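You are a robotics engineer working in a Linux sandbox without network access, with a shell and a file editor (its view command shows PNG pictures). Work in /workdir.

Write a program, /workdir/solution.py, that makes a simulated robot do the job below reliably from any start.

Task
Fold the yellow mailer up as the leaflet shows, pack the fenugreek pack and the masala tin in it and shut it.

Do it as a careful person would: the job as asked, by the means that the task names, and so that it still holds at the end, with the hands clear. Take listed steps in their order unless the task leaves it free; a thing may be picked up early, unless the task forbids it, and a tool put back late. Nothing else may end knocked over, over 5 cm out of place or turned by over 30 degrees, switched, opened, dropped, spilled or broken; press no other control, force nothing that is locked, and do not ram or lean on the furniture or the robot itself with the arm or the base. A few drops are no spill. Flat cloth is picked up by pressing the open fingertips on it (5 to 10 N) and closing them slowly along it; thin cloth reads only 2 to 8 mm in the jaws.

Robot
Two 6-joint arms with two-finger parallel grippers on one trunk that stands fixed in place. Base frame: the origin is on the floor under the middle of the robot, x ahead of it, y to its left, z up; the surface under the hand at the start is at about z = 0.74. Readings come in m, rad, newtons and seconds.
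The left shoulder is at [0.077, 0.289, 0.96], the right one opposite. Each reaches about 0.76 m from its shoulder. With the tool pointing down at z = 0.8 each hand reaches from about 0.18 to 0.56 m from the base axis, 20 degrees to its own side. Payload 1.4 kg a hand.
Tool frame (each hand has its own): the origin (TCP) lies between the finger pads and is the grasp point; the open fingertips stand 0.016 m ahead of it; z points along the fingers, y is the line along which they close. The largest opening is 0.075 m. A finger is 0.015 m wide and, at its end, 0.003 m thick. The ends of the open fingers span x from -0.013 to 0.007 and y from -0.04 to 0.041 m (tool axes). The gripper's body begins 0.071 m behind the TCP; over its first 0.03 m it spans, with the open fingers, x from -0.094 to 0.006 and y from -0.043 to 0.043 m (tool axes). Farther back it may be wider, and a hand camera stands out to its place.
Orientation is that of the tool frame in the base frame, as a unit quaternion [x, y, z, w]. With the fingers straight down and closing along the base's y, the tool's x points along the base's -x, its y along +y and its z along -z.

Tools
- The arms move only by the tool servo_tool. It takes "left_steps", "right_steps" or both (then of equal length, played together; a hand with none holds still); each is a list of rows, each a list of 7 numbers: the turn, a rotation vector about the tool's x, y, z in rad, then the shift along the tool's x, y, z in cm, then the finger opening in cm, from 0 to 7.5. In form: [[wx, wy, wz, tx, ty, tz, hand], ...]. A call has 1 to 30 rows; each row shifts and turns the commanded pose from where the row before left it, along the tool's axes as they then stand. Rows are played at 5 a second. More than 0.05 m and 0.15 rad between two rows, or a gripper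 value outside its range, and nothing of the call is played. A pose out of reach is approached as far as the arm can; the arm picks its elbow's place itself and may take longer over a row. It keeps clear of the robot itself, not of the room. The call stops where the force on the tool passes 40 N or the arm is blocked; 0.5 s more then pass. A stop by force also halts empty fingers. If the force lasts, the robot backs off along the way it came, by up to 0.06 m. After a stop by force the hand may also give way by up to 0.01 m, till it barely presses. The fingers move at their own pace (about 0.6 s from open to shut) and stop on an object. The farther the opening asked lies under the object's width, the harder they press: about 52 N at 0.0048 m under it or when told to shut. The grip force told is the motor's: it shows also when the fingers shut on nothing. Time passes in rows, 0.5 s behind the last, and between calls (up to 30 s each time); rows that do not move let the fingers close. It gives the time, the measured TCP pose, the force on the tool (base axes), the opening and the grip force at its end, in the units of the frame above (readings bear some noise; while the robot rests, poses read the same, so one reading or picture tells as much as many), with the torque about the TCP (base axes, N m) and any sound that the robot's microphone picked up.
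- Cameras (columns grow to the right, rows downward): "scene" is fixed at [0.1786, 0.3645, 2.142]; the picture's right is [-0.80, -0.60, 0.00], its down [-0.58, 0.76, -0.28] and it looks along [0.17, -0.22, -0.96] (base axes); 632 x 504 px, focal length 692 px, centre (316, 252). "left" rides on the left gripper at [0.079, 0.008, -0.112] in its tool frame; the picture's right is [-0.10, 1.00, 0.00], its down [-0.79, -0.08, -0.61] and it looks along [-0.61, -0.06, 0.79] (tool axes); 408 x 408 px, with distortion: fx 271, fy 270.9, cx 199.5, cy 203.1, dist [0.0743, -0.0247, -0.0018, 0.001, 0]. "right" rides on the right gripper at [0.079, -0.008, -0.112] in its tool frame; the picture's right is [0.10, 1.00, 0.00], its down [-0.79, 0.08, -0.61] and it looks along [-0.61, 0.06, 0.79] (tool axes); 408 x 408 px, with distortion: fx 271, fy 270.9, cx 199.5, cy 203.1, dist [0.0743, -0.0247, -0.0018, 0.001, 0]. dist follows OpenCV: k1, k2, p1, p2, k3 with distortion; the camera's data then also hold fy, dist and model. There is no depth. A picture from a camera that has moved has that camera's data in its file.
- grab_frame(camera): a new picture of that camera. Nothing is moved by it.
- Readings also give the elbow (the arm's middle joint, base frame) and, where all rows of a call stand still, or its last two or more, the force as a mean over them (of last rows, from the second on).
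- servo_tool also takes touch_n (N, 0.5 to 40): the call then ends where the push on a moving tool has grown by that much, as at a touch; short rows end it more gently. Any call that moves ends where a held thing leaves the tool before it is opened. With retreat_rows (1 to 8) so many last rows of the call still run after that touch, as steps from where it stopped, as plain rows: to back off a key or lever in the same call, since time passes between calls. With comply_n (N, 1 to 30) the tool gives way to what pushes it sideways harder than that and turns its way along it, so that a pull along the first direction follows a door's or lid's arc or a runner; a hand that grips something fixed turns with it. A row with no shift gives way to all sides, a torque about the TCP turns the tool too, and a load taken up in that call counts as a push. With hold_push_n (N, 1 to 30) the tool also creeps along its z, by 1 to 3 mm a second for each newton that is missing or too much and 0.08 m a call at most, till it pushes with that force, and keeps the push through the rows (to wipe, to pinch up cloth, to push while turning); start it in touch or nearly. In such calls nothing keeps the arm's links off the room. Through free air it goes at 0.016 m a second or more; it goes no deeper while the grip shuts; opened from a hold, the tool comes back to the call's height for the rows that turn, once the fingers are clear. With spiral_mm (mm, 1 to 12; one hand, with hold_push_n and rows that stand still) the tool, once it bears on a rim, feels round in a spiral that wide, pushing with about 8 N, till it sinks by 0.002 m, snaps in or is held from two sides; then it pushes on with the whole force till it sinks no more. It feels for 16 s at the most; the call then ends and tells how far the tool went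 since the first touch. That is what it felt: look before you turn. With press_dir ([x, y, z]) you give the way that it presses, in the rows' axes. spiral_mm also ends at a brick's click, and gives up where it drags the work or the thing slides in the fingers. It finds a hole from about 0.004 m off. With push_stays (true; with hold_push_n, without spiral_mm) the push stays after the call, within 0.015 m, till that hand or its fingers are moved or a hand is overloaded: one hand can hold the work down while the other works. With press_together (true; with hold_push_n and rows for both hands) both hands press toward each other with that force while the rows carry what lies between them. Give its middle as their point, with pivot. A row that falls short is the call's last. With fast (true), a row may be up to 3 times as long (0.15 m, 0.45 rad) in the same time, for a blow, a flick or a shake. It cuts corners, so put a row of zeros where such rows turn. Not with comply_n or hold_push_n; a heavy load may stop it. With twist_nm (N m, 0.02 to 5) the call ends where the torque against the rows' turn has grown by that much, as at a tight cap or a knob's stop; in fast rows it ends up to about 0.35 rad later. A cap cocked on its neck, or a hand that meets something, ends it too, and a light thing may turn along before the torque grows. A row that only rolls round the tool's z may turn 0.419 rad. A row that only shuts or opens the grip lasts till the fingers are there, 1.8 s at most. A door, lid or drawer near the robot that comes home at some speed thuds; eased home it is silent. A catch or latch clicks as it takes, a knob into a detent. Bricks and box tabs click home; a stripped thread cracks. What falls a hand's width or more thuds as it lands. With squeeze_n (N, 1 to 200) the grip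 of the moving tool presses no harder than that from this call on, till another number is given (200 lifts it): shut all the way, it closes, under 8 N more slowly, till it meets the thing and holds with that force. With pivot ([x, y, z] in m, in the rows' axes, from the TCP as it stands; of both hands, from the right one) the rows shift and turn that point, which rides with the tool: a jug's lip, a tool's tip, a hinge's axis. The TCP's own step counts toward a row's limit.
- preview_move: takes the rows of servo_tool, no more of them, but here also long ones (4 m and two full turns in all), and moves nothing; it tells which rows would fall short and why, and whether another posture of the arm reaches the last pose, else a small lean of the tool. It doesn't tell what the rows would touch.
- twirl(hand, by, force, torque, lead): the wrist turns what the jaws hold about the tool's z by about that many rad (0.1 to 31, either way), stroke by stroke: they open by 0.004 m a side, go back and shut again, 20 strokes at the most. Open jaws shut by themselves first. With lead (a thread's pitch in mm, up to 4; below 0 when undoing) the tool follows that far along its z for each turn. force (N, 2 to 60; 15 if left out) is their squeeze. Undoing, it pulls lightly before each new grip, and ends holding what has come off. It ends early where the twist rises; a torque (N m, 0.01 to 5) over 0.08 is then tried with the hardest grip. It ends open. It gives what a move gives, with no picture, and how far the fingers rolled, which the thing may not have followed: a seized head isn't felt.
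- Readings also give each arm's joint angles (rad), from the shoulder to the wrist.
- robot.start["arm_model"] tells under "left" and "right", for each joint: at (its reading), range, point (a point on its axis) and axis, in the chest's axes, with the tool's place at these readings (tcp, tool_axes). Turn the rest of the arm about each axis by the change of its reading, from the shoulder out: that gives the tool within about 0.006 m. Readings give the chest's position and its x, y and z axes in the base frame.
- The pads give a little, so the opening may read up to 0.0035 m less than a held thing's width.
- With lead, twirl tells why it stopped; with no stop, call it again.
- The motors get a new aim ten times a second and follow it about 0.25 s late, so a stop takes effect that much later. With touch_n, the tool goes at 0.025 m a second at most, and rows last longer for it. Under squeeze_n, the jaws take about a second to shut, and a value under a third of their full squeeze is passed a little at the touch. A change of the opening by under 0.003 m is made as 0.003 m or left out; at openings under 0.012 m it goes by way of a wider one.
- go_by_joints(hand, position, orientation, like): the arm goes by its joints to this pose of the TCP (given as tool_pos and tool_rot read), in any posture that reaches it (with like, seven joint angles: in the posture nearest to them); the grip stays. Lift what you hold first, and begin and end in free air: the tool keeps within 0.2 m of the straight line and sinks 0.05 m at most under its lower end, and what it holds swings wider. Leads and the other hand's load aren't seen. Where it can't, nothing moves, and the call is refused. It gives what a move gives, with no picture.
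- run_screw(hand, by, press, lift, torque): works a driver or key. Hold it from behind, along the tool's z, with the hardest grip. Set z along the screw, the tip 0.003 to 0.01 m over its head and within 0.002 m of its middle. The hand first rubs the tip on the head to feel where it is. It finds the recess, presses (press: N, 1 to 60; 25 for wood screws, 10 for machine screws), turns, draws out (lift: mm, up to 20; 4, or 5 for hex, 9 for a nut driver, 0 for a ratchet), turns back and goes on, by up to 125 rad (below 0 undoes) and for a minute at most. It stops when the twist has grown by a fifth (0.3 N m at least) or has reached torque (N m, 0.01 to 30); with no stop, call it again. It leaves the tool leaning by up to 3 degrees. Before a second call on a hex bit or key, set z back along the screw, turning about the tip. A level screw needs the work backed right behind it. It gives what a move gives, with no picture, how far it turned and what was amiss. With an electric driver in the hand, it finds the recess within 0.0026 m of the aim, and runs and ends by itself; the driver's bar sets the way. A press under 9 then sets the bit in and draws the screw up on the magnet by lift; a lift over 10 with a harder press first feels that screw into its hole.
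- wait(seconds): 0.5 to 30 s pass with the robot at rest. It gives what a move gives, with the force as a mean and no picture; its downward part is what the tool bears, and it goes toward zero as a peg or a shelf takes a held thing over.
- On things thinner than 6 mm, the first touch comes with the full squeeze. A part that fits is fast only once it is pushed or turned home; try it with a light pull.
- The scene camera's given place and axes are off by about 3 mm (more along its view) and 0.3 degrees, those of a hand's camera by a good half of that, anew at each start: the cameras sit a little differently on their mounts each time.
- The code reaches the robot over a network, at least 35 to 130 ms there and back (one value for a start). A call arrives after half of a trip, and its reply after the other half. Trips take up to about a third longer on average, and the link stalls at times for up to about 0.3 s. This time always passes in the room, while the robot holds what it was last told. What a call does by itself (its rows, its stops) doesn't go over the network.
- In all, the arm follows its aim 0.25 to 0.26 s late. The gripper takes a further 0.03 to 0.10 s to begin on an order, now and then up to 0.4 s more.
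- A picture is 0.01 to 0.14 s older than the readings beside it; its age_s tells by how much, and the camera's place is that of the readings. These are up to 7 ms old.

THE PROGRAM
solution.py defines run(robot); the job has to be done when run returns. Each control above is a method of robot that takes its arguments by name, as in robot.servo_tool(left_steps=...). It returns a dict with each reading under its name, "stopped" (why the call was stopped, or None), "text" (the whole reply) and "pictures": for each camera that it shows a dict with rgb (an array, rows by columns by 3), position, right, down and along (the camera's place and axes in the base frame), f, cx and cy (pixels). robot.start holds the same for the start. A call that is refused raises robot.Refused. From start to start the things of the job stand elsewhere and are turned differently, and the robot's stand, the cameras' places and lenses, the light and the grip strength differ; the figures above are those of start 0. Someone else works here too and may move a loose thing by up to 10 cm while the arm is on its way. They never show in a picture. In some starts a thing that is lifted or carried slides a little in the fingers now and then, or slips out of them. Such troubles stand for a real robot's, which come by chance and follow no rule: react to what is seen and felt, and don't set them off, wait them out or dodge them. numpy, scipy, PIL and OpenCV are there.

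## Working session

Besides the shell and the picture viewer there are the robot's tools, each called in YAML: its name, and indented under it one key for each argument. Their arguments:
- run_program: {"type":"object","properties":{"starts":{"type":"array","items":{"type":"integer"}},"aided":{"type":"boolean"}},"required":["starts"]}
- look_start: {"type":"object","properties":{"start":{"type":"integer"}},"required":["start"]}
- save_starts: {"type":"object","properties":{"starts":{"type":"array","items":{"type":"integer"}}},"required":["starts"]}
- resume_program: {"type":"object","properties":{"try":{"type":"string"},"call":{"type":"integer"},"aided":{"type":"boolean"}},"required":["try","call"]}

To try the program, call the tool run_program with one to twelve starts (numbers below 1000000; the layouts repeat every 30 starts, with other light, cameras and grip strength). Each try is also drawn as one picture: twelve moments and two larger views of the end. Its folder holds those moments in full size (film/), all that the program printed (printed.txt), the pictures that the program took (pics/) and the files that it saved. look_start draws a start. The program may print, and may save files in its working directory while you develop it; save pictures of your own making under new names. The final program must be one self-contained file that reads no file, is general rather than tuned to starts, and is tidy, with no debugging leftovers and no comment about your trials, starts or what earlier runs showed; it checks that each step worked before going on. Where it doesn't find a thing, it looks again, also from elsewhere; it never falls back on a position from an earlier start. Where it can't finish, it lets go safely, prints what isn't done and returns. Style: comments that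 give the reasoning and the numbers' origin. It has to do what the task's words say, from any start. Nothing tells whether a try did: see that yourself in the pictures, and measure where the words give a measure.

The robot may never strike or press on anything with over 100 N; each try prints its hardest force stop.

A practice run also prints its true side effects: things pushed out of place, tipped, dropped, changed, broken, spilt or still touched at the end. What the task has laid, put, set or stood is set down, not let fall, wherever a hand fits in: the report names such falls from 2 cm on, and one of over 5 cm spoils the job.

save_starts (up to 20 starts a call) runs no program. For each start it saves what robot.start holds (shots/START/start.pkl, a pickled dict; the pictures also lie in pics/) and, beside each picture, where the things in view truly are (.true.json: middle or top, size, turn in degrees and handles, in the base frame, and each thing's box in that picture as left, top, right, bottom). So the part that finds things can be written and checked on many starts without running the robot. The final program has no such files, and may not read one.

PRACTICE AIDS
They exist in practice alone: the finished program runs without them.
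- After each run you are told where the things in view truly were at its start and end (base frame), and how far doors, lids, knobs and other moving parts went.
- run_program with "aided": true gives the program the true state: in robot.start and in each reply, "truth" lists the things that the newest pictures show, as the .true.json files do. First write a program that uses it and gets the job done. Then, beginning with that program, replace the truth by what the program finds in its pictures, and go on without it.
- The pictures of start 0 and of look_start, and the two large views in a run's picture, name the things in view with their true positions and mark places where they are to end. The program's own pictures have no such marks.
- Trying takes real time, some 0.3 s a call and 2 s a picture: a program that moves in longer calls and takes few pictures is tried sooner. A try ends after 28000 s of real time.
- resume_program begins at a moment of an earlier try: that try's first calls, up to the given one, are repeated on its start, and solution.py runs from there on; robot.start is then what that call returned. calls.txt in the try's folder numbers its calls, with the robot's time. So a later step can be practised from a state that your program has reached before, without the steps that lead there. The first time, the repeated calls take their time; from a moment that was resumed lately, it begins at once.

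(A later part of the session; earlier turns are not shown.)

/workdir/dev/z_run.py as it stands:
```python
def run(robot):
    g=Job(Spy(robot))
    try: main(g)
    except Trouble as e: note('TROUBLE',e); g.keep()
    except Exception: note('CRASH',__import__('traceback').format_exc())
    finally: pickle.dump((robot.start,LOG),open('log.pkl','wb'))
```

```bash
cd /workdir; cat src/e_job.py
```

```text
# ---------------------------------------------------------------- the job
SIDEWAYS = [(s * a, b) for s in (-1, 1) for a in (35, 45, 55, 65, 75) for b in (-20, -10, 0, 10, 20, 32, 45)]
FLOOR_SPOTS = [(u, v, 0) for u in (-80, -40, 0, 40, 80) for v in (-30, 0, 25)]
WALL_SPOTS = [(s * u, v, (u - 165) / 100) for s in (-1, 1) for u in (165, 177, 190) for v in (-18, -8, 4)]
PLACES = np.array([(x, y, yaw) for x in (*range(270, 320, 10), *range(320, 490, 20)) for y in range(-80, 410, 40) for yaw in range(-135, -50, 10)], float)
WING_SPOTS = [(side + ' wing', (s * u, v), (s * later, v)) for side, s in SIGN.items() for u, later, v in ((122, 106, 200), (112, 100, 216))]
FLAP_SPOTS = [('flap', (u, v)) for u in (-68, 68) for v in (252, 265)]
GENTLE = 9
HOME = np.array([400, 190, -113])


PERCHES = lattice((100, -520, 960), (460, 680, 1140), 60)


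def aimed(eyes, target, roll):
    """Tool poses that put the camera at these places and the target into the free upper half of its picture."""
    along = unit(target - eyes)
    level = unit(np.cross(Z, along))
    axes = np.stack([np.cross(level, along), level, along], -1) @ spin(Z, np.radians(roll)) @ spin(Y, np.radians(17))
    return frame(axes, eyes) @ shift((-79, 0, 112))


def sprung(angle):
    """Where a crease comes to rest that has been held at this angle for a few seconds."""
    return 0.66 * angle - 14


class Job(Sight):
    def __init__(self, robot):
        super().__init__(robot)
        self.used = []

    def perch(self, hand, boxes, far=400, watch=None, shun=None):
        """Send a hand to wait beside the box, with its camera on it, out of the scene camera's way and clear of the
        postures that the other arm is to take."""
        points = np.vstack([moved(box, cloud(self.angles)[::20]) for box in boxes])
        target, watch = moved(boxes[-1], (0, 45, 20)), points if watch is None else watch
        poses = np.vstack([aimed(PERCHES, target, roll) for roll in (-40, 0, 40, 140, 180, 220)])
        q, margin = hand.roughly(poses)
        good = (margin > 0.15) & (trunk_gap(poses) > 25)
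        poses, q = poses[good], q[good]
        hull, links = moved(poses, HULL), bones(forward(hand.side, q)[1])
        near = cKDTree(points).query(hull[:, ::3])[0].min(-1)
        arm = np.concatenate([links[:, 3:], moved(poses, BLOCKS.mean(1)), poses[:, None, :3, 3]], 1) - self.eye
        aside = np.sqrt(np.maximum((arm ** 2).sum(-1)[..., None] - (arm @ unit(watch - self.eye).T) ** 2, 0)).min(1)
        sight = moved(poses, (79, 0, -112)) - target
        cost = 12 * (aside < 65).mean(1) + abs(np.linalg.norm(sight, axis=1) - far) / 80 + abs(unit(sight)[:, 2] - 0.62) * 4 \
            + np.maximum(150 - near, 0) / 25 + joint_distance(q, hand.goal) / 600 \
            + np.maximum((poses[:, 1, 3] - target[1]) * SIGN[hand.side] + 100, 0) / 10 \
            + 99 * ((self.ground.above(hull).min(-1) < 30) | (hull[..., 2].min(-1) < TABLE + 60) | (links[..., 1].min(-1) < -560))
        best = np.argsort(cost)[:300]
        others = [self.hands[other(hand.side)].q, *([] if shun is None else shun)]
        gap = np.min([arms_gap(hand.side, q[best], one) for one in others], 0)
        best = best[(cost[best] + np.maximum(70 - gap, 0) / 5).argmin()]
        if joint_distance(q[best], hand.goal) > 30:
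            self.travel(hand, poses[best], 75)

    def review(self):
        """Both hands aside, the one that lies on top first, and a look with all three cameras; from other distances if
        the pictures make no sense."""
        for far, least in ((400, 0.6), (520, 0.5), (330, 0.4), (450, 0.25)):
            for hand in sorted(self.hands.values(), key=lambda hand: -hand.pose()[2, 3]):
                self.perch(hand, [self.box], far)
            if self.survey(least):
                return
        raise Trouble('the box is not to be made out')

    def stand_clear(self, far, *toward):
        """Both arms out of the scene camera's view of the whole table."""
        for hand in sorted(self.hands.values(), key=lambda hand: -abs(hand.pose()[1, 3])):
            self.perch(hand, [self.box, *toward], far, flat(lattice((230, -420), (700, 520), 60)) + TABLE * Z)

    def get_bearings(self):
        """Find the blank and what stands around it: roughly at first, then with both arms far out of the picture."""
        self.eye = camera_pose(self.robot.start['pictures']['scene'])[:3, 3]
        for far in (None, 560, 440, 660):
            if far:
                self.stand_clear(far)
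            view = self.view('scene')
            score, place = find_blank(view)
            items = [spot for match, spot in (find_item(view, name) for name in ITEMS) if match > SURE]
            self.box = lying(*place)
            self.ground = Ground(view, self.box, items)
            if far and score > 0.5 and items:
                break
        if score < 0.3:
            raise Trouble('the mailer is nowhere to be seen')
        # The leaflet's drawings have the card's colour.
        blank = Fit([view], place, {})
        self.clutter = cv2.dilate(np.uint8(view.card > 0) & (1 - cv2.dilate(blank.silhouette(0, blank.panels()), disc(8))), disc(1))
        self.review()

    def plan(self, work, hold=None, drags=2, enough=9):
        """Choose hand and ways.  Where the box lies badly for all of them, it is first drawn to a better place.
        A step that keeps failing turns more and more to other ways than those that it has used."""
        for pose in self.used[:-1]:
            work.merit -= 0.4 * (np.linalg.norm(moved(work.poses[:, -1], HULL) - moved(pose, HULL), axis=-1).mean(1) < 50)
        for attempt in range(drags + 1):
            best = choose(self.hands, self.box, self.ground, work, hold)
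            if attempt == drags or (best and best[0] > min(work.merit.max() + (hold.merit.max() - 1.3 if hold else 0) + 0.5, enough)):
                break
            haul = None
            with suppress(Trouble):
                haul = self.better_place(work, hold, best[0] + 0.45 if best else -9)
            if haul is None:
                break
            self.drag(*haul)
        if best is None:
            raise Trouble('no way to get at it')
        note('plan %.2f %s room %.0f' % (best[0], best[1], work.room[best[2]]), hold and self.tell(hold.poses[best[3], 0]), self.tell(work.poses[best[2], 1]))
        _, side, i, j = best
        self.used.append(work.poses[i, -1])
        first, poses = (other(side), hold.poses[j]) if hold else (side, work.poses[i])
        idle, q = self.hands[other(first)], self.hands[first].roughly(self.box @ poses)[0]
        if arms_gap(first, q, idle.q).min() < (35 if hold else 50):
            self.perch(idle, [self.box], shun=q)
        return self.hands[side], i, j

    def better_place(self, work, hold, least):
        """(goal, hand, ways, index) of a haul to where the ways score better, or towards there; or None."""
        start, held = place_of(self.box), {**self.angles, FRONT: max(self.angle(FRONT), 80)}
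        for gripped in (False,) if self.angle(FRONT) < 36 else (True, False):
            ways = pinch_ways(FRONT, [self.angles, held], held) if gripped else \
                hold_ways([self.angles] * 2, [(u, 95 * (self.angle('floor') > 8), abs(u) / 250) for u in (-50, 0, 50)])
            here = {side: ways.ranked(hand, self.box, self.ground, 0.08, 999) for side, hand in self.hands.items()}
            if any(here.values()):
                break
        # A fingertip pressed on the floor cannot turn the blank.
        places = PLACES if gripped else np.unique(PLACES * (1, 1, 0) + start * Z, axis=0)
        places = places[self.ground.bears(lying(*places.T), self.angles)]
        toll = sum(np.linalg.norm((places - to) * (1, 1, 3), axis=1) for to in (start, HOME)) / 500
        hopes = np.array([[work.hope(hand, lying(*place), self.ground) for place in places] for hand in self.hands.values()]) - toll
        likely = [i for i in dict.fromkeys(np.argsort(-hopes).T.ravel()) if hopes[:, i].max() > -9]
        best, worth = None, -9
        for count, i in enumerate(likely[:30 if least > -9 else 150]):
            if best and count >= 30:
                break
            found = choose(self.hands, lying(*places[i]), self.ground, work, hold, 0.13)
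            for share in (1, 0.7, 0.4) if found and found[0] > least else ():
                goal, value = start + (places[i] - start) * share, found[0] - toll[i] - 3 * (1 - share)
                if value > worth and abs(goal - start).max() > 8 and (carrier := self.carrier(ways, here, goal)):
                    best, worth = (goal, *carrier), value
        return best

    def carrier(self, ways, here, goal):
        """The best (hand, ways, index) that can draw the box from where it lies to a goal, or None."""
        found, heading = [], unit(moved(inverse(self.box), lying(*goal)[:3, 3]))
        for side, hand in self.hands.items() if self.ground.bears(lying(*goal), self.angles) else ():
            there = {i: (score, q) for score, i, q in ways.ranked(hand, lying(*goal), self.ground, 0.08, 999)}
            # A pressed finger that points the way it goes digs in.
            found += [(score + there[i][0] - ways.press / 4 * max(ways.poses[i, 0, :3, 2] @ heading, 0), side, i)
                      for score, i, q in here[side] if i in there and abs(q - there[i][1]).max() < 2]
        return found and (self.hands[max(found)[1]], ways, max(found)[2])

    def drag(self, goal, hand, ways, i):
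        """Draw the box over the table: by a wall that stands up, else by a fingertip pressed on its floor."""
        note('drag', place_of(self.box), goal)
        ends, poses = np.array([self.box, lying(*goal)]), ways.poses[i]
        pinned = len(poses) == 1
        self.perch(self.hands[other(hand.side)], ends, shun=hand.roughly(ends @ poses[-1])[0])
        self.brace(hand, ways, i, 12 if pinned else 0)
        steps = [inverse(self.box) @ lying(*p) for p in np.linspace(place_of(self.box), goal, 4)]
        force = 7 * unit(steps[-1][:3, 3]) - 12 * Z if pinned else NO_FORCE
        self.move(hand, [(step @ poses[-1], 0, force) for step in steps], step=16, swing=0.06)
        self.box = lying(*goal)
        self.unbrace(hand)
        self.review()

    def pinch(self, hand, near, held, force=NO_FORCE):
        self.move(hand, [near], step=15, hold=1)
        self.move(hand, [(near, 16), (held, 0, force)], step=5, hold=4, squeeze_n=40)
        if hand.width < 1:
            raise Trouble('the jaws shut on nothing')

    def let_go(self, hand, pose, aside=0):
        """A wall that springs back against a finger would ride up with it, so the jaws can open more to the front."""
        pose = shift(-aside * Y) @ pose
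        self.move(hand, [(pose, 26 + 1.8 * aside)] * 4 + [pose @ shift(-45 * Z)], hold=0)
        if self.rocks():
            self.withdraw(hand, pose @ shift(-45 * Z), 70 * Z)

    def brace(self, hand, ways, i, press=None):
        """Take hold of the box: one pose pins it to the table, several grip its front wall."""
        poses = self.holds[hand.side] = ways.poses[i]
        if len(poses) == 1:
            rise = max(61.5 - moved(poses[0], TIP)[1], 0) * np.tan(np.radians(min(self.angle('floor'), 50)))
            self.travel(hand, self.box @ shift((25 + rise) * Z) @ poses[0], ways.stages[0][1])
            self.loose.add('floor')
            self.move(hand, [shift(8 * Z) @ poses[0], poses[0]], step=12, hold=1)
            self.angles['floor'] *= rise == 0
            self.move(hand, [(poses[0], None, -part * (press or 16) * Z) for part in (0.3, 0.6, 1)])
        else:
            self.travel(hand, self.box @ poses[0], 44)
            self.look(hand)
            self.loose.add(FRONT)
            self.pinch(hand, poses[1], poses[2], -(10 if press is None else press) * Z)

    def unbrace(self, hand):
        poses, pose = self.holds.pop(hand.side), self.at(hand)
        if len(poses) == 1:
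            self.move(hand, [(pose, None, -8 * Z), pose, shift(20 * Z) @ pose], hold=0)
            if self.rocks():
                self.withdraw(hand, shift(20 * Z) @ pose, 60 * Z)
        else:
            self.let_go(hand, poses[2], 10)

    def engage(self, hand, down, press):
        """Press the open fingertips down and shut the jaws slowly.  Tells whether they hold the ear by two edges."""
        self.move(hand, [down, (down, None, -3 * Z)], hold=1)
        self.move(hand, [(down, None, -press * part * Z) for part in (0.5, 1)], hold=1)
        widths = np.arange(Bite.SPAN - 8, max(hand.width - 2, Bite.SPAN), 3)[::-1]
        self.move(hand, [(down, width, -press * Z) for width in widths], hold=2, squeeze_n=28)
        return hand.width > Bite.SPAN - 3.5

    def bite(self):
        tilts = {tilt: bite_ways(self.angles, tilt) for tilt in (62, 52, 42)}
        again = self.angle(BACK) > 5
        with suppress(Trouble):
            self.plan(tilts[52 if again else 42])
        scores = {tilt: (choose(self.hands, self.box, self.ground, tilts[tilt]) or [-9])[0] for tilt in (62, 52)}
        most = next((tilt for tilt in scores if scores[tilt] > (0.2 if again else 0.9)), 42)
        hand, i, _ = self.plan(tilts[most], drags=0)
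        bite = tilts[most].details[i]
        self.travel(hand, self.box @ bite.pose(0, 28), 75)
        self.loose.add(BACK)
        for tilt, press in ((-0.5, 18), (1.5, 22), (-2, 18), (0.5, 24)):
            self.look(hand)
            self.move(hand, [(bite.pose(tilt, 9), 75)], step=20)
            self.settle(hand)
            try:
                held = self.engage(hand, bite.pose(tilt), press)
            except Trouble as trouble:
                note(trouble)
                held = self.engage(hand, bite.pose(tilt), 13)
            note(' engaged', tilt, '%.1f' % hand.width)
            if held:
                with suppress(Slip):
                    self.move(hand, [(bite.pose(tilt), None, -15 * Z) for tilt in np.linspace(0, most, 7)[1:]], swing=0.045, hold=0, squeeze_n=28)
                note(' levered', most, '%.1f' % hand.width)
                if hand.width > Bite.SPAN - 5:
                    break
            # The inner finger may stick in the cut: the outer one, now on top of the card, levers it out.
            self.move(hand, [(bite.pose(0), Bite.SPAN - 10, -6 * Z), (bite.pose(-9, 4), None, -10 * Z), bite.pose(-9, 8), (bite.pose(0, 28), 75)], hold=0)
        else:
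            raise Trouble('the jaws got no hold')
        self.wait(6)
        back = bite.pose(most - 24)
        self.move(hand, [(back, None, -6 * Z)], swing=0.07, hold=0, squeeze_n=28)
        self.move(hand, [back, (back, hand.width + 4)], hold=2)
        self.move(hand, [back @ shift(-14 * Z), (bite.pose(most - 30, 45), 75)], hold=0)
        self.expect({BACK: sprung(most)})
        self.review()

    def fold(self, name, path, entry, holds, back, press=0):
        """Pinch a panel and carry it through these states, then part of the way back."""
        work = pinch_ways(name, path, entry)
        hold = holds and holds(path)
< truncated lines 258-401 >
...4 + [end @ shift(-75 * Z)], hold=0, squeeze_n=200)
        self.expect(dict.fromkeys(roll.names, 90))
        top = upright(roll.heading, 0, roll.ahead, (SIGN[side] * 97.5, -10, 66))
        self.move(hand, [(shift(25 * Z) @ top, 0)] * 3 + [shift(15 * Z) @ top])
        self.settle(hand)
        for press in (0, 8, 14, 20, 26):
            self.move(hand, [(top, 0, -press * Z)], step=8)
        self.move(hand, [top, shift(25 * Z) @ top], hold=0)
        self.unbrace(holder)
        self.review()

    def picks(self, hand, item, size):
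        """Tool poses that take an item where it lies, for each grip with five rolls, the least first; and a function
        that tells which of them the hand can get to with the box at some place."""
        poses = item @ np.array([[side_grip(size, lean, roll, flip) for roll in (0, 5, -5, 10, -10)] for lean, flip in GRIPS])
        stops, card = np.stack([poses, shift(60 * Z) @ poses], 2), cloud(self.angles)[::2]
        good = (hand.roughly(stops)[1].min(2) > 0.12) & (trunk_gap(stops).min(2) > 15) & (self.ground.above(moved(poses, CORNERS)).min(2) > 0)

        def free(box):
            points, clear = moved(box, card), good.copy()
            points = points[np.linalg.norm((points - item[:3, 3])[:, :2], axis=1) < 220]
            clear[good] = body_gap(moved(inverse(poses[good]), points)).min(1, initial=99) > 12
            return clear

        return poses, free

    def find(self, name, foot):
        """Look for an item with every camera, and again with the arms elsewhere."""
        for far, y in ((None, 0), (440, -200), (560, 0), (400, -350), (660, 200)):
            if far:
                self.stand_clear(far, lying(360, y, -90))
            for camera in ('scene', RIGHT, LEFT):
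                if (item := self.spot(name, camera, foot)) is not None:
                    return item
        raise Trouble(f'the {name} is nowhere to be seen')

    def close_in(self, hand, name, item, foot, grip):
        """Bring the open hand over an item till its own camera shows it there.  Gives the pose to take it in."""
        for _ in range(4):
            poses, free = self.picks(hand, item, ITEMS[name][0])
            if not (rolls := free(self.box)[grip]).any():
                raise Trouble(f'the {name} is out of reach')
            pose = poses[grip, rolls.argmax()]
            self.travel(hand, shift(60 * Z) @ pose, 75)
            item, before = self.spot(name, hand.side, foot), item
            if item is None:
                break
            item = item @ turn(Z, 180 * (item[:3, 0] @ before[:3, 0] < 0))
            if np.linalg.norm(item[:3, 3] - before[:3, 3]) < 25 and item[:3, 0] @ before[:3, 0] > cos(20):
                return item @ inverse(before) @ pose
        raise Trouble(f'the {name} is not where it was')

    def set_down(self, hand, pose, width):
        """Lower what the jaws hold till it rests (pose in the floor's frame), and let go."""
        self.settle(hand)
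        self.move(hand, [shift(8 * Z) @ pose], step=12, hold=1, squeeze_n=GENTLE)
        self.move(hand, [pose, (pose, None, -3 * Z)], step=4, squeeze_n=GENTLE)
        hand.load = hand.load[:0]
        self.move(hand, [(pose, width + 8)] * 3 + [shift(60 * Z) @ pose], hold=0, squeeze_n=200)

    def pack(self, name, rest, attempt):
        """An item lies on the board, unless it has been dropped or pushed off it."""
        size, foot = ITEMS[name][0], (BOARD, BOARD, 0)[attempt % 3]
        work, item = place_ways(self.angles, size, rest), self.find(name, foot)
        free = {side: self.picks(hand, item, size)[1] for side, hand in self.hands.items()}
        work.barred = lambda side, box: ~free[side](box).any(1)[work.details]
        hand, i, _ = self.plan(work, enough=0.9)
        lean, flip = GRIPS[work.details[i]]
        pick = self.close_in(hand, name, item, foot, work.details[i])
        pose = inverse(self.box) @ pick
        self.move(hand, [shift(25 * Z) @ pose], step=20)
        self.settle(hand)
        self.move(hand, [pose], step=10)
        self.move(hand, [(pose, size[1] - 10)], hold=6, squeeze_n=GENTLE)
        note(' holds %.1f' % hand.width)
        if abs(hand.width - size[1]) > 6:
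            self.move(hand, [(pose, 75)] * 3 + [shift(60 * Z) @ pose], hold=0, squeeze_n=200)
            raise Trouble(f'the {name} is not in the jaws')
        hand.load = moved(inverse(side_grip(size, lean, 0, flip)), lattice((-size[0] / 2, -size[1] / 2, 0), (size[0] / 2, size[1] / 2, size[2]), 20))
        try:
            self.move(hand, [shift(60 * Z) @ pose], step=15, squeeze_n=GENTLE)
            self.travel(hand, self.box @ work.poses[i, 0], size[1] - 10, 0.6, GENTLE)
            self.look(hand)
            self.move(hand, [work.poses[i, 0]], squeeze_n=GENTLE)
            self.set_down(hand, work.poses[i, 2], size[1])
        except Trouble:
            if len(hand.load) and abs(hand.width - size[1]) < 6:
                self.travel(hand, shift(60 * Z) @ pick, size[1] - 10, 0.6, GENTLE)
                self.set_down(hand, inverse(self.box) @ pick, size[1])
            raise
        finally:
            hand.load = hand.load[:0]
        self.move(hand, [shift(15 * Z) @ work.poses[i, 0]])
        self.take_stock(self.view(hand.side))
        self.review()

    def work_off(self, *steps):
        """Steps are (what, due, act, tries).  The first that is due is done, till the pictures show none due.  One that
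        has just failed waits for the others, which may get the box into a better place."""
        tried, used, failed = {step[0]: 0 for step in steps}, {step[0]: [] for step in steps}, set()
        while due := [step for step in steps if step[1]()]:
            left = [step for step in due if tried[step[0]] < step[3]]
            if not left:
                raise Trouble(due[0][0])
            what, _, act, _ = min(left, key=lambda step: step[0] in failed)
            note('--', what, tried[what])
            tried[what], self.used = tried[what] + 1, used[what]
            try:
                self.attempt(what, act, tried[what] - 1)
                failed.clear()
            except Trouble as trouble:
                note('TROUBLE', trouble)
                failed.add(what)
                self.back_off()

    def attempt(self, what, act, count):
        act(count)

    def back_off(self):
        """Both hands let go and draw back along their fingers."""
        for hand in sorted(self.hands.values(), key=lambda hand: hand.side in self.holds):
            if np.linalg.norm(self.at(hand)[:2, 3]) < 290:
                pose, opening = self.at(hand), 0 if hand.width < 1 else min(75, hand.width + 20)
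                with suppress(Trouble):
                    self.move(hand, [pose] * 2 + [(pose, opening)] * 3 + [pose @ shift(-45 * Z)], hold=0, squeeze_n=200)
        self.holds.clear()
        self.review()

    def tip(self, to):
        """The two halves of the blank balance each other about the back wall's crease, so a light touch lays either
        one down.  With the lid down the front wall is up in the air, where the jaws can get at it."""
        spots = [(BACK, (u, 108)) for u in (-70, 0, 70)] + [('lid', (u, 160)) for u in (-60, 60)] if to else \
            [('floor', (u, -20)) for u in (-70, 0, 70)]
        self.push([{'floor': to}], spots, None, (BACK, 'lid', 'floor'), -10)

    def front_fold(self, to, tilt, skew):
        """(path, entry) for the front wall, from the floor tipped so far.  The jaws come in from above, askew to the
        wall, and in shutting turn it about their tips, which presses the floor some of the way down."""
        slope = tilt + self.angle(FRONT)
        steep = max(slope, min(slope + skew, 80))
        floor = np.degrees(np.arcsin(np.clip(sin(tilt) - 51 / 123 * (sin(steep) - sin(slope)), 0, 1)))
        states = [{'floor': tilt}, {'floor': 0, FRONT: 88}, {'floor': 0, FRONT: to}, {'floor': floor, FRONT: steep - floor}]
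        *path, entry = [{**self.angles, **state} for state in states]
        return path, entry

    def best_fold(self):
        """(angle, skew) for folding the front wall of the tipped blank where it lies now, or None.  The card slips out of
        jaws that are more askew than its angle of friction, some 35 degrees; but steep jaws need the least room."""
        for skew in (24, 32, 40):
            for to, least in ((140, 1.2), (120, 1.2), (100, 0.9)):
                with suppress(Trouble):
                    best = choose(self.hands, self.box, self.ground, pinch_ways(FRONT, *self.front_fold(to, self.angle(BACK), skew)))
                    if best and best[0] > least:
                        return to, skew

    def lift_front(self):
        """Close to the robot there is no room for the hand, unless the lid is raised so that the blank tips farther."""
        fold, tipped = self.best_fold(), self.angle('floor') > 8
        if not fold and self.angle(BACK) < 38:
            return self.tip(0) if tipped else self.lift_lid(85, FLOOR_SPOTS + WALL_SPOTS)
        if not tipped:
            return self.tip(self.angle(BACK))
        self.raise_front(*fold or (100, 36))

    def raise_front(self, to, skew=36):
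        self.fold(FRONT, *self.front_fold(to, self.angle('floor'), skew), None, 0.5, 8)

    def lift_lid(self, to, holds):
        """The lid's own crease gives elastically under the push, by 16 degrees in the end."""
        self.push([{BACK: (self.angle(BACK) + to) / 2, 'lid': 8}, {BACK: to, 'lid': 16}], WING_SPOTS + FLAP_SPOTS, pins(holds, 64),
                  (BACK, 'lid'), 0.45 * to, [(0, 0), (0, -20), (0, -40)], SIDEWAYS)

    def crease_back(self):
        self.push([{BACK: 150}], [(BACK, (u, 112)) for u in (-82, 82)], pins(WALL_SPOTS, 64), (BACK, 'lid', 'left back ear', 'right back ear'),
                  60, [(0, 0), (0, -20), (0, -40)], SIDEWAYS, 22)

    def raise_walls(self):
        angle = self.angle
        self.work_off(('back wall not lifted', lambda: angle(BACK) < 15 and angle(FRONT) < 36, lambda _: self.bite(), 8),
                      ('front wall not lifted', lambda: angle(BACK) >= 15 and angle(FRONT) < 36, lambda _: self.lift_front(), 10))
        self.work_off(('front wall not up', lambda: angle(FRONT) < 74, lambda attempt: self.raise_front(140 - attempt % 3 * 5), 6),
                      ('lid in the way', lambda: angle(FRONT) < 74 and angle(BACK) < 38, lambda _: self.lift_lid(85, WALL_SPOTS), 2))
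        self.work_off(('lid not lifted', lambda: angle(BACK) < 64, lambda _: self.lift_lid(136, WALL_SPOTS), 7))
        with suppress(Trouble):
            self.work_off(('back wall not up', lambda: angle(BACK) < 83, lambda _: self.crease_back(), 2))

    def fold_ears(self):
        def fold_in(side, wall, least):
            name = f'{side} {wall.split()[0]} ear'
            return f'{name} not in', lambda: self.angle(name) < least, lambda attempt: self.ear(side, wall, 142 + attempt % 3 * 5), 3

        # The side wall can push an ear the rest of the way, but less surely the more of it is left.
        with suppress(Trouble):
            self.work_off(*(fold_in(side, wall, 74) for side in SIDES for wall in (FRONT, BACK)))
        self.work_off(*(fold_in(side, wall, 58) for side in SIDES for wall in (FRONT, BACK)))

    def lock_sides(self):
        def lift(side):
            return f'{side} wall not lifted', lambda: self.angle(side + ' outer wall') < 25, lambda _: self.raise_side(side), 4

        def lock(side):
            return f'{side} wall not locked', lambda: not self.locked(side), lambda _: self.roll(side), 6

        self.work_off(lift(RIGHT), lift(LEFT))
        self.work_off(lock(RIGHT), lock(LEFT))

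    def fill(self):
        self.work_off((PACK + ' not packed', lambda: PACK not in self.packed, lambda attempt: self.pack(PACK, HALF, attempt), 6))
        self.work_off((TIN + ' not packed', lambda: TIN not in self.packed, lambda attempt: self.pack(TIN, HALF + 18, attempt), 6))

    def wing(self, side, to):
        s, name, lid = SIGN[side], side + ' wing', self.angle('lid')
        start = self.angle(name)
        changes = [{name: start + (to - start) * part, 'lid': lid + give} for part, give in ((.25, 8), (.5, 3), (.75, -4), (1, -9))]
        self.push(changes, [(name, (s * 136, 188), (s * 134, 186))], grip_ways, (), 60, [(-30 * s, -25), (-50 * s, -20), (-45 * s, -45)], most=6)

    def bend_flap(self):
        path = [{**self.angles, **change} for change in ({}, {'flap': 50, 'lid': -12}, {'flap': 100, 'lid': -10})]
        self.fold('flap', path, path[0], grip_ways, 0.55)

    def close(self):
        angle = self.angle

        def is_open():
            return angle(BACK, 'lid') < 172

        def wing_out(side):
            return is_open() and angle(side + ' wing') < 80

        def flap_out():
            return is_open() and (angle('flap') < 35 or angle('lid') > 9)

        def fold_in(side):
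            return f'{side} wing not folded', lambda: wing_out(side), lambda attempt: self.wing(side, min(157 + 3 * attempt, 163)), 5

        for _ in range(4):
            self.work_off(fold_in(RIGHT), fold_in(LEFT))
            with suppress(Trouble):
                self.work_off(('flap not bent', flap_out, lambda _: self.bend_flap(), 2))
            with suppress(Trouble):
                return self.work_off(('lid not shut', is_open, lambda _: self.shut(), 1))
        raise Trouble('lid not shut')

    def shut(self):
        """Jaws astride the ridge squeeze the flap past the right angle and keep it so, till its end is inside the
        front wall.  Springing back against that wall, it holds the lid shut."""
        lid, flap, level = self.angle('lid'), self.angle('flap'), 180 - self.angle(BACK)
        keys = [(lid, flap, -44 * cos(flap) - 8, 12, 44, 8), (lid, max(flap, 90), 0, 8, 44, 0), (lid, max(flap, 112), 20, 2, 45, 0),
                (lid, 139, 37, 0, 46, 0), (45, 139, 37, 0, 46, 0), (70, 136, 36, 0, 44, 0), (76, 104, 30, 0, 20, 0),
                (83, 95, 26, 0, 6, 12), (level, 90, 24, 0, -3, 18)]
        work = astride_ways(keys, self.angles)
        hand, i, _ = self.plan(work)
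        way = work.details[i]
        self.travel(hand, self.box @ work.poses[i, 0], way.at(0)[1])
        self.look(hand)
        self.loose |= {'lid', 'flap', 'left wing', 'right wing'}
        self.move(hand, [way.at(0)[:2]], step=15)
        self.settle(hand)
        self.insist(hand, way, 0, 3, 12, squeeze_n=30)
        for key in np.arange(3, 8, 0.5):
            with suppress(Slip):
                self.move(hand, [(*way.at(key + more)[:2], -min(key + more - 3, 1) * 2 * Z) for more in (0.125, 0.25, 0.375, 0.5)], step=10, hold=0, squeeze_n=30)
        end = way.at(8)[0]
        for press in (8, 14, 20):
            self.move(hand, [(end, None, -press * Z)], hold=4)
        self.wait(5)
        self.move(hand, [end, shift(15 * Z) @ end], step=4)
        self.move(hand, [shift(110 * Z) @ end], step=15)
        self.expect({'lid': level, 'flap': 89})
        self.review()
```

```bash
cd /workdir; sed -n 255,403p src/e_job.py
```

```text
        """Pinch a panel and carry it through these states, then part of the way back."""
        work = pinch_ways(name, path, entry)
        hold = holds and holds(path)
        hand, i, j = self.plan(work, hold)
        helper = self.hands[other(hand.side)]
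        if hold:
            self.brace(helper, hold, j)
        self.travel(hand, self.box @ work.poses[i, 0], 44)
        self.look(hand)
        self.loose.add(name)
        self.pinch(hand, *work.poses[i, 1:3], -press * Z)
        parts = np.linspace(0, 1, 13)
        arc = [folded(between([entry] + path[1:], part))[INDEX[name]] @ work.details[i] for part in parts]
        self.move(hand, [(pose, 0, -press * Z) for pose in arc[1:]], step=14)
        self.wait(4)
        arc = [pose for pose, part in zip(arc, parts) if part >= back][::-1]
        self.move(hand, [(pose, 0, -press / 2 * Z) for pose in arc])
        self.let_go(hand, arc[-1], 10 * (name == FRONT))
        self.expect({name: sprung(path[-1][name])})
        self.angles['floor'] *= self.angle(BACK) < 28
        if hold:
            self.unbrace(helper)
        self.review()

    def shove(self, hand, work, i, spring, force=0, most=0):
        """Push the card along its path and follow it back as far as it springs.  A force, which the arm would not give
        by itself, grows from a fourth on the way to the whole at the end; or up to the most is added as it is lacking."""
        push = work.details[i]
        self.travel(hand, self.box @ work.poses[i, 0], 0)
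        self.look(hand)
        self.move(hand, [work.poses[i, 0]], hold=1)
        self.settle(hand, 2.5)
        self.move(hand, [work.poses[i, 1], work.poses[i, 2]], step=15, hold=0)
        self.loose |= {moving(push.path), push.spot[0]}
        steps = np.linspace(0, push.keys, int(push.keys * 5) + 2)
        arc, _, axes, _ = zip(*map(push.at, steps))
        normals = facing(push.path) * np.array(axes)[..., 2]
        if most:
            self.insist(hand, push, 0, push.keys + 1.5, most)
        else:
            self.move(hand, [(pose, 0, force * min(step / push.keys, 0.25) * normal) for pose, step, normal in zip(arc, steps, normals)], step=14)
            self.move(hand, [(arc[-1], 0, force * part * unit(normals[-1] - 0.3 * Z)) for part in np.minimum(np.arange(0.25, 2, 0.1), 1)])
        back = [pose for pose, step in zip(arc, steps) if (push.keys - step) * 40 < spring + 15][::-1]
        self.move(hand, back + [back[-1] @ shift(-45 * Z)], hold=0)

    def push(self, changes, spots, holds, touching=(), spring=65, sways=((0, 0),), leans=LEANS, force=0, most=0):
        path = [{**self.angles, **({'floor': 0} if holds else {}), **change} for change in [{}] + changes]
        work, hold = push_ways(path, spots, touching, sways, leans), holds and holds([self.angles] + path if self.angle('floor') else path)
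        hand, i, j = self.plan(work, hold)
        holder = self.hands[other(hand.side)]
        if hold:
            self.brace(holder, hold, j)
        self.shove(hand, work, i, spring, force, most)
        name, to = next(iter(changes[-1].items()))
        self.expect({name: to if name == 'floor' else max(sprung(to), self.angles[name])})
        if hold:
            self.unbrace(holder)
        self.review()

    def ear(self, side, wall, to):
        s, name, up = SIGN[side], f'{side} {wall.split()[0]} ear', self.angles[wall]
        start = self.angles.get(name, 0)
        changes = [{name: start + (to - start) * part, wall: up + give} for part, give in ((.25, 4), (.5, 1), (.75, -4), (1, -8))]
        if wall == FRONT:
            spots, sways = [(name, (s * 143, -84), (s * 138, -84))], [(0, 0), (-25 * s, 0)]
        else:
            spots, sways = [(name, (s * 145, 98), (s * 142, 98))], [(-30 * s, -25), (-50 * s, -20)]
        self.push(changes, spots, pins(FLOOR_SPOTS + [(-s * 125, v, 0.5) for v in (-20, 10)]), (), 60, sways, most=6)

    def beside(self, hand, ways):
        """The best way for a hand while the other one stays where it is."""
        for _, i, q in ways.ranked(hand, self.box, self.ground, 0.08):
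            if arms_gap(hand.side, q, self.hands[other(hand.side)].q).min() > 15:
                return i
        raise Trouble('no way past the other arm')

    def raise_side(self, side):
        """The box is lifted by its front wall, so that a fingertip gets under the flat side wall and can push it up."""
        work = roll_ways(Roll.RAISE, side, {**self.angles, FRONT: 81})
        hold = grip_ways([self.angles] + [stage[0] for stage in work.stages[2:]], 81)
        hand, i, j = self.plan(work, hold)
        holder, roll = self.hands[other(hand.side)], work.details[i]
        self.brace(holder, hold, j)
        self.angles[FRONT] = 81
        self.travel(hand, self.box @ work.poses[i, 0], 0)
        self.look(hand)
        self.loose.update(roll.names[:2])
        grip = inverse(self.box) @ holder.placed(holder.goal)[0]
        if roll.flat:
            self.move(holder, [shift(34 * Z) @ grip], step=8, hold=0)
            self.move(hand, [work.poses[i, 0] @ shift(35 * Z)], step=15, hold=1)
            self.settle(hand)
            self.move(hand, [work.poses[i, 1]], step=10)
            self.move(holder, [grip, (grip, None, -10 * Z)], step=6, hold=0)
        self.move(hand, [roll.at(step)[:2] for step in np.linspace(0, 3, 13)], step=14)
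        self.wait(2)
        back = [roll.at(step)[0] for step in np.linspace(3, 1, 5)]
        self.move(hand, back + [back[-1] @ shift(-45 * Z)], hold=0)
        self.expect({roll.names[0]: sprung(92)})
        self.unbrace(holder)
        self.review()

    def nudge(self, hand, change, *choices):
        """A light push on the lid while the other hand holds the box; choices: lists of spots, the better first."""
        path = [dict(self.angles), {**self.angles, **change}]
        for spots in choices:
            with suppress(Trouble):
                ways = push_ways(path, spots, (BACK, 'lid'), leans=SIDEWAYS + LEANS[::2])
                i = self.beside(hand, ways)
                break
        else:
            raise Trouble('no way to nudge the lid')
        note('nudge', ways.details[i].spot, self.tell(ways.poses[i, 1]))
        self.shove(hand, ways, i, 20, most=3)

    def roll(self, side):
        wing, second = side + ' wing', self.locked(other(side))
        lid = {BACK: 88, 'lid': 4, wing: 2} if second else {BACK: 88, 'lid': max(self.angle('lid'), 9), wing: self.angle(wing) + 4}
        work = roll_ways(Roll.OVER, side, {**self.angles, FRONT: 87, **lid})
        hold = grip_ways([self.angles] + [stage[0] for stage in work.stages[2:]])
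        hand, i, j = self.plan(work, hold)
        holder, roll = self.hands[other(hand.side)], work.details[i]
        self.brace(holder, hold, j)
        self.angles[FRONT] = 87
        if second:
            self.nudge(hand, {'lid': -8, wing: -18}, [(wing, (SIGN[side] * 134, v)) for v in (195, 210)])
            self.expect({'lid': 2, wing: 0})
        elif self.angle(BACK) < 80:
            self.nudge(hand, {BACK: 94}, FLAP_SPOTS, WING_SPOTS)
            self.expect({BACK: 84})
        self.travel(hand, self.box @ work.poses[i, 0], 0)
        self.look(hand)
        self.loose.update(roll.names)
        self.move(hand, [roll.at(step)[:2] for step in np.arange(0, 2.1, 0.2)], step=12, hold=0, squeeze_n=200)
        clicks, end = self.clicks, roll.at(9)[0]
        self.insist(hand, roll, 2, 8, 20, squeeze_n=35)
        with suppress(Slip):
            self.move(hand, [roll.at(step)[:2] for step in (8.25, 8.5, 8.75)] + [(end, 0)], hold=8, squeeze_n=28)
        # Squeezed flat, the wall may stand on its two tabs just beyond their slots.  Leaning inward pries it open again.
        for squeeze, lean in ((28, 0), (28, 6), (28, 12), (28, 17), (45, 0), (45, 8), (45, 16), (45, 21)):
            if self.clicks < clicks + 2:
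                leaning = turn(Y, -SIGN[side] * lean, moved(end, TIP) + 15 * Z) @ end
                with suppress(Trouble):
                    self.move(hand, [(leaning, 0, -12 * Z)], swing=0.04, squeeze_n=squeeze)
        with suppress(Slip):
            self.move(hand, [(end, 0)], swing=0.04, squeeze_n=20)
        self.move(hand, [(end, hand.width + 20)] * 4 + [end @ shift(-75 * Z)], hold=0, squeeze_n=200)
        self.expect(dict.fromkeys(roll.names, 90))
        top = upright(roll.heading, 0, roll.ahead, (SIGN[side] * 97.5, -10, 66))
```

```bash
cd /workdir; cat src/c_motion.py src/z_run.py
```

```text
# ---------------------------------------------------------------- moving the arms
FRICTION = np.array([7, 21, 16, 12, 15, 14]) / 1000
SWEEP = np.array([350, 350, 300, 200, 170, 90])
NO_FORCE = np.zeros(3)


def joint_distance(a, b):
    return np.linalg.norm((a - b) * SWEEP, axis=-1)


class Hand:
    """One arm.  goal: the joint angles it should rest at; aim: those it is told, which lie beyond the goal by the
    joints' friction and by the give that makes the wanted force."""

    def __init__(self, side, reading):
        self.side, self.opening = side, reading[side + '_gripper_width'] * 1000
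        self.fault, self.doubt = np.zeros(9), np.diag(np.square([1.2, 1.2, 1.2, 2.5, 2.5, 2.5, 6, 6, 1.5]))
        self.twist, self.offset = np.eye(3), np.zeros(3)
        self.seat, self.seats, self.load, self.sighted = np.zeros(3), [], np.zeros((0, 3)), False
        self.read(reading)
        self.restart()

    def read(self, reading):
        self.q = joints_of(self.side, reading)
        self.width = reading[self.side + '_gripper_width'] * 1000
        self.force = np.array(reading[self.side + '_ft_force'])
        self.read_pose = frame(Rotation.from_quat(reading[self.side + '_tool_rot']).as_matrix(),
                               np.array(reading[self.side + '_tool_pos']) * 1000)

    def restart(self):
        self.aim, self.goal, self.give = self.q, self.q, np.zeros(6)

    def placed(self, q):
        """Where the tool and the links truly are at these readings."""
        pose, points = forward(self.side, q + np.radians(self.fault[:6]))
        return frame(self.twist @ pose[..., :3, :3], pose[..., :3, 3] + self.fault[6:] + self.offset), points + self.fault[6:]

    def pose(self):
        return self.placed(self.q)[0]

    def roughly(self, pose):
        q = backward(self.side, shift(-self.fault[6:]) @ pose)[0] - np.radians(self.fault[:6])
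        return q, np.minimum(q - LOW, HIGH - q).min(-1)

    def joints_for(self, pose):
        return self.roughly(frame(self.twist.T @ pose[:3, :3], pose[:3, 3] - self.offset))

    def effects(self):
        """How the tool turns (degrees) and shifts (mm) with each fault."""
        axes, anchors = hinges(self.side, self.q)
        return np.block([[axes.T, np.zeros((3, 3))], [np.radians(np.cross(axes, self.pose()[:3, 3] - anchors)).T, np.eye(3)]])

    def spread(self):
        return self.effects() @ self.doubt @ self.effects().T + np.diag(np.square([0.5] * 3 + [2] * 3))

    def learn(self, error, left):
        """A picture has shown the tool off by this error, but for the covariance left.  What the faults can explain
        of it holds everywhere; the rest holds around here."""
        pose, spread, self.sighted = self.pose(), self.spread(), True
        gain = self.doubt @ self.effects().T @ np.linalg.inv(spread)
        self.fault = self.fault + gain @ error
        self.doubt = self.doubt - gain @ (spread - left) @ gain.T + np.diag(np.square([0.04] * 6 + [0.2] * 3))
        now = self.pose()
        self.twist = from_rotvec(np.radians(error[:3])) @ pose[:3, :3] @ now[:3, :3].T @ self.twist
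        self.offset = self.offset + pose[:3, 3] + error[3:] - now[:3, 3]

    def track(self, stops, point, step, swing):
        """(joints, opening, give) row by row; the tool's point goes straight from stop to stop."""
        pose, opening, give, out = self.placed(self.goal)[0], self.opening, self.give, []
        for target, wanted, force in stops:
            wanted = opening if wanted is None else wanted
            a, b = moved(pose, point), moved(target, point)
            rotvec = to_rotvec(pose[:3, :3].T @ target[:3, :3])
            low = moved(target, finger_points(wanted))[:, 2].min() < TABLE + 15
            count = int(np.ceil(max(np.linalg.norm(b - a) / step, np.linalg.norm(rotvec) / swing,
                                    low * (a - b)[2] / 8, 1)))
            for part in np.arange(1, count + 1) / count:
                q, margin = self.joints_for(frame(pose[:3, :3] @ from_rotvec(rotvec * part), a + (b - a) * part)
                                            @ shift(-np.asarray(point)))
                if margin < -0.02:
                    raise Trouble(f'the {self.side} arm does not reach there')
                share = min(1, 14 / (softness(self.side, q) * np.linalg.norm(force) + 1e-6))
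                out.append((q, opening + (wanted - opening) * part,
                            give * (1 - part) + levers(self.side, q, point) @ force * share / STIFFNESS * part))
            pose, opening, give = target, wanted, out[-1][2]
        return out

    def rows(self, track):
        """A joint that moves is led by its friction; the lead builds up within the first few mrad."""
        rows = []
        for q, opening, give in track:
            lead = self.aim - self.goal - self.give
            lead = np.clip(lead + 8 * (q + give - self.goal - self.give),
                           np.minimum(lead, -FRICTION), np.maximum(lead, FRICTION))
            self.goal, self.give, self.opening = q, give, opening
            rows += self.rows_to(q + give + lead)
        return rows

    def rows_to(self, aim):
        aim = np.clip(aim, LOW + 0.004, HIGH - 0.004)
        start, end = forward(self.side, self.aim)[0], forward(self.side, aim)[0]
        rotvec, way = to_rotvec(start[:3, :3].T @ end[:3, :3]), end[:3, 3] - start[:3, 3]
        count = int(np.ceil(max(np.linalg.norm(way) / 49, np.linalg.norm(rotvec) / 0.148, 1)))
        self.aim = aim
        return [[*map(float, rotvec / count), *map(float, way @ start[:3, :3] @ from_rotvec(rotvec * i / count) / count / 10),
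                 float(np.clip(self.opening / 10, 0, 7.5))] for i in range(count)]


class Rig:
    """Both arms, and what is known of the things around them."""

    def __init__(self, robot):
        self.robot = robot
        self.hands = {side: Hand(side, robot.start) for side in SIDES}
        self.box, self.angles, self.loose = np.eye(4), dict.fromkeys(NAMES, 0), set()
        self.ground, self.eye, self.holds, self.clicks = None, None, {}, 0
        self.random = np.random.default_rng(0)

    def heard(self, reply):
        self.clicks += reply['text'].count('click')
        for hand in self.hands.values():
            hand.read(reply)

    def play(self, hand, rows, hold=2, **options):
        rows = rows + [[0.] * 6 + [float(np.clip(hand.opening / 10, 0, 7.5))]] * hold
        for i in range(0, len(rows), 30):
            try:
                reply = self.robot.servo_tool(**{hand.side + '_steps': rows[i:i + 30]}, **options)
            except self.robot.Refused as refusal:
                self.start_afresh(hand)
                hand.restart()
                raise Trouble(f'the {hand.side} arm refused: {refusal}') from refusal
            self.heard(reply)
            if reply['stopped'] or 'out of reach' in reply['text']:
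                if reply['stopped']:
                    self.resume(self.hands[other(hand.side)])
                else:
                    self.start_afresh(hand)
                hand.restart()
                why = reply['stopped'] or 'out of reach'
                raise (Slip if 'left the tool' in why else Trouble)(f'the {hand.side} arm was stopped: {why}')

    def resume(self, hand):
        """A stop makes the robot drop its aim for the resting arm too."""
        aim, hand.aim = hand.aim, hand.q
        if hand.side in self.holds:
            self.heard(self.robot.servo_tool(**{hand.side + '_steps': hand.rows_to(aim)}))
        else:
            hand.restart()

    def start_afresh(self, hand):
        """After a row has fallen short, only a move to a given pose tells where the arm is being sent."""
        try:
            self.heard(self.robot.go_by_joints(
                hand=hand.side, position=list(hand.read_pose[:3, 3] / 1000 + 0.004 * Z),
                orientation=list(Rotation.from_matrix(hand.read_pose[:3, :3]).as_quat())))
        except self.robot.Refused:
            pass

    def move(self, hand, stops, point=TIP, step=30, swing=0.09, hold=2, **options):
        """stops: poses in the floor's frame, or (pose, opening), or (pose, opening, force in the floor's axes)."""
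        stops = [(*stop, NO_FORCE)[:3] if isinstance(stop, tuple) else (stop, None, NO_FORCE) for stop in stops]
        stops = [(self.box @ pose, opening, self.box[:3, :3] @ force) for pose, opening, force in stops]
        self.play(hand, hand.rows(hand.track(stops, point, step, swing)), hold, **options)

    def wait(self, seconds):
        for part in np.diff(np.linspace(0, seconds, int(np.ceil(seconds / 30)) + 1)):
            self.heard(self.robot.wait(seconds=float(part)))

    def at(self, hand):
        return inverse(self.box) @ hand.pose()

    def settle(self, hand, within=1.5, point=TIP):
        """Take up what the joints lack of their goal; one that has to turn back first crosses its friction."""
        way = np.sign(hand.aim - hand.goal - hand.give)
        for more in np.arange(7) * 0.4:
            lack = hand.goal - hand.q
            if np.linalg.norm(lack @ levers(hand.side, hand.q, point)) * 1000 < within + more:
                return
            lack *= abs(lack) > 0.0012
            back = (lack != 0) & (np.sign(lack) != way)
            way = np.where(lack != 0, np.sign(lack), way)
            self.play(hand, hand.rows_to(hand.aim + lack + back * way * FRICTION * 1.1), 1)

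    def shortfall(self, hand):
        """The further force (floor's axes) that it would take to bring the fingertips to their goal."""
        arms = levers(hand.side, hand.q, TIP)
        return np.linalg.solve(arms.T @ (arms / STIFFNESS[:, None]), (hand.goal - hand.q) @ arms) @ self.box[:3, :3]

    def insist(self, hand, way, first, last, most, **options):
        """Follow a way from one of its keys to another, half a key at a time, each time adding most of the force that
        was lacking.  That force turns with the card that is pushed."""
        push = NO_FORCE
        for step in np.arange(first, last, 0.5):
            stops = [way.at(step + more) for more in (0.125, 0.25, 0.375, 0.5)]
            with suppress(Slip):
                self.move(hand, [(pose, opening, axes @ push) for pose, opening, axes, _ in stops], step=12, hold=0, **options)
            push = push + 0.6 * self.shortfall(hand) @ stops[-1][2]
            push *= most / max(np.linalg.norm(push), most)

    def rocks(self):
        """With the back wall only a little bent, the blank may rock onto its lid or its floor whenever it is let go."""
        return bool(self.loose) and 8 < self.angles['back wall'] < 45

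    def withdraw(self, hand, pose, way):
        """As far from a pose along a way (floor's axes) as the arm goes."""
        ends = shift(np.outer(np.linspace(0, 1, 9), way)) @ pose
        free = (hand.roughly(self.box @ ends)[1] > 0.03) & (trunk_gap(self.box @ ends) > 3)
        self.move(hand, [ends[max(np.argmin(np.r_[True, free[1:], False]) - 1, 0)]], hold=0)

    def room(self, hand, q, things, openings):
        """Clearance (mm) of an arm in these postures from things (a tree of points), table, trunk and the other arm."""
        pose, points = hand.placed(q)
        local = moved(inverse(pose), things.data).astype(np.float32)
        hull = moved(pose, np.vstack([CORNERS, finger_points(openings.max()), hand.load]))
        lowest = np.minimum(hull[..., 2] - TABLE, self.ground.above(hull)).min(-1)
        links, load = things.query(bones(points)[:, 6:])[0].min(-1), things.query(moved(pose, hand.load))[0].min(-1, initial=99)
        return np.minimum.reduce([np.minimum(body_gap(local), finger_gap(local, openings[:, None])).min(-1), lowest, load - 5,
                                  links - LINK, trunk_gap(pose) + 5, np.minimum(q - LOW, HIGH - q).min(-1) * 300,
                                  arms_gap(hand.side, q, self.hands[other(hand.side)].q)])

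    def route(self, hand, end, opening):
        """Straight legs in joint space to a posture.  Trees of legs grow from both ends till they meet, first toward
        postures that back off from the ends, then at random.  The room asked for grows from what there is at the
        ends to 20 mm, or to less where no such way turns up."""
        tilts = (0, self.angles['back wall']) if self.rocks() else (self.angles['floor'],)
        things = moved(self.box, np.vstack([cloud({**self.angles, 'floor': tilt}) for tilt in tilts]))
        things = cKDTree(np.vstack([things[things[:, 2] > TABLE + 4], (0, 0, 0)]))
        ends = np.array([hand.goal, end])
        least = np.r_[[self.room(hand, q[None], things, np.array([width]))[0] for q, width in zip(ends, (hand.opening, opening))]]

        def advance(a, b, wanted):
            """The free postures on the leg from a to b, and whether they are all of it."""
            q = np.linspace(a, b, int(joint_distance(a, b) / 20) + 2)[1:]
            far = joint_distance(q[:, None], ends)
            asked = np.minimum(wanted, (np.minimum(least * wanted / 28, least - 4) + wanted / 200 * far).min(-1))
            widths = np.interp(far[:, 0] / (far.sum(1) + 1e-6), (0.3, 0.7), (hand.opening, opening))
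            for first in range(0, len(q), 8):
                some = slice(first, first + 8)
                tight = self.room(hand, q[some], things, widths[some]) < asked[some]
                if tight.any():
                    return list(q[:max(first + tight.argmax() - 1, 0)]), False
            return list(q), True

        def grow(tree, target, wanted):
            way = min(tree, key=lambda way: joint_distance(way[-1], target))
            more, there = advance(way[-1], target, wanted)
            tree += [way + more] * bool(more)
            return way + more, there

        def shortened(way, wanted):
            legs, at = [], 0
            while at < len(way) - 1:
                at = next((i for i in range(len(way) - 1, at + 1, -2) if advance(way[at], way[i], wanted)[1]), at + 1)
                legs.append(way[at])
            return legs

        poses, trees = forward(hand.side, ends)[0], [[[q]] for q in ends]
        vias = backward(hand.side, np.concatenate([poses] + [backed for far in (50, 110) for backed in
                                                             (poses @ shift(-far * Z), shift(far * Z) @ poses)]))[0]
        for i in range(1200):
            wanted, side = (20, 12, 7, 7)[i // 300], i % 2
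            via = vias[i] if i < len(vias) else ends[0] + (end - ends[0]) * self.random.random() + self.random.normal(0, 60 + i % 300, 6) / SWEEP
            way = grow(trees[side], via, wanted)[0]
            rest, there = grow(trees[1 - side], way[-1], wanted)
            if there:
                return shortened((way + rest[-2::-1])[::1 - 2 * side], wanted)
        raise Trouble(f'no free way for the {hand.side} arm')

    def travel(self, hand, pose, opening, pace=1.0, squeeze=200, tries=2):
        """Through free air to a pose in the base frame; the jaws change midway."""
        hand.twist, hand.offset = np.eye(3), np.zeros(3)
        end, margin = hand.joints_for(pose)
        if margin < 0:
            raise Trouble(f'the {hand.side} arm does not reach there')
        track, start = [], hand.goal
        for via in self.route(hand, end, opening):
            poses = forward(hand.side, np.linspace(start, via, 9))[0]
            count = max(np.linalg.norm(np.diff(poses[:, :3, 3], axis=0), axis=1).sum() / 42,
                        np.linalg.norm(np.diff(poses[:, :3, :3], axis=0), axis=(1, 2)).sum() / 0.18) / pace
            track += [*np.linspace(start, via, int(count) + 2)[1:], via]
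            start = via
        widths = np.interp(np.linspace(0, 1, len(track)), (0.3, 0.7), (hand.opening, opening))
        try:
            self.play(hand, hand.rows([(q, w, np.zeros(6)) for q, w in zip(track, widths)]), 1, squeeze_n=squeeze)
        except Trouble as trouble:
            if not tries or 'out of reach' not in str(trouble):
                raise
            self.travel(hand, pose, opening, pace / 2, squeeze, tries - 1)
        if tries and joint_distance(hand.q, hand.goal) > 30:
            note('desync', joint_distance(hand.q, hand.goal))
            hand.restart()
            self.travel(hand, pose, opening, pace, squeeze, tries - 1)


def run(robot):
    job = Job(robot)
    stages = [('finding the mailer', job.get_bearings), ('raising the front and back walls', job.raise_walls),
              ('folding the ears in', job.fold_ears), ('locking the side walls', job.lock_sides),
              ('packing the pack and the tin', job.fill), ('shutting the lid', job.close)]
    # Each stage starts from what the pictures show, so one that has given up can be begun again.
    for _ in range(3):
        try:
            while stages:
                stages[0][1]()
                del stages[0]
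            print('The mailer is folded, packed and shut.')
            return
        except Trouble as trouble:
            print(f'Trouble in {stages[0][0]}: {trouble}')
            with suppress(Trouble):
                job.back_off()
    print('Not done:', '; '.join(what for what, _ in stages))
```

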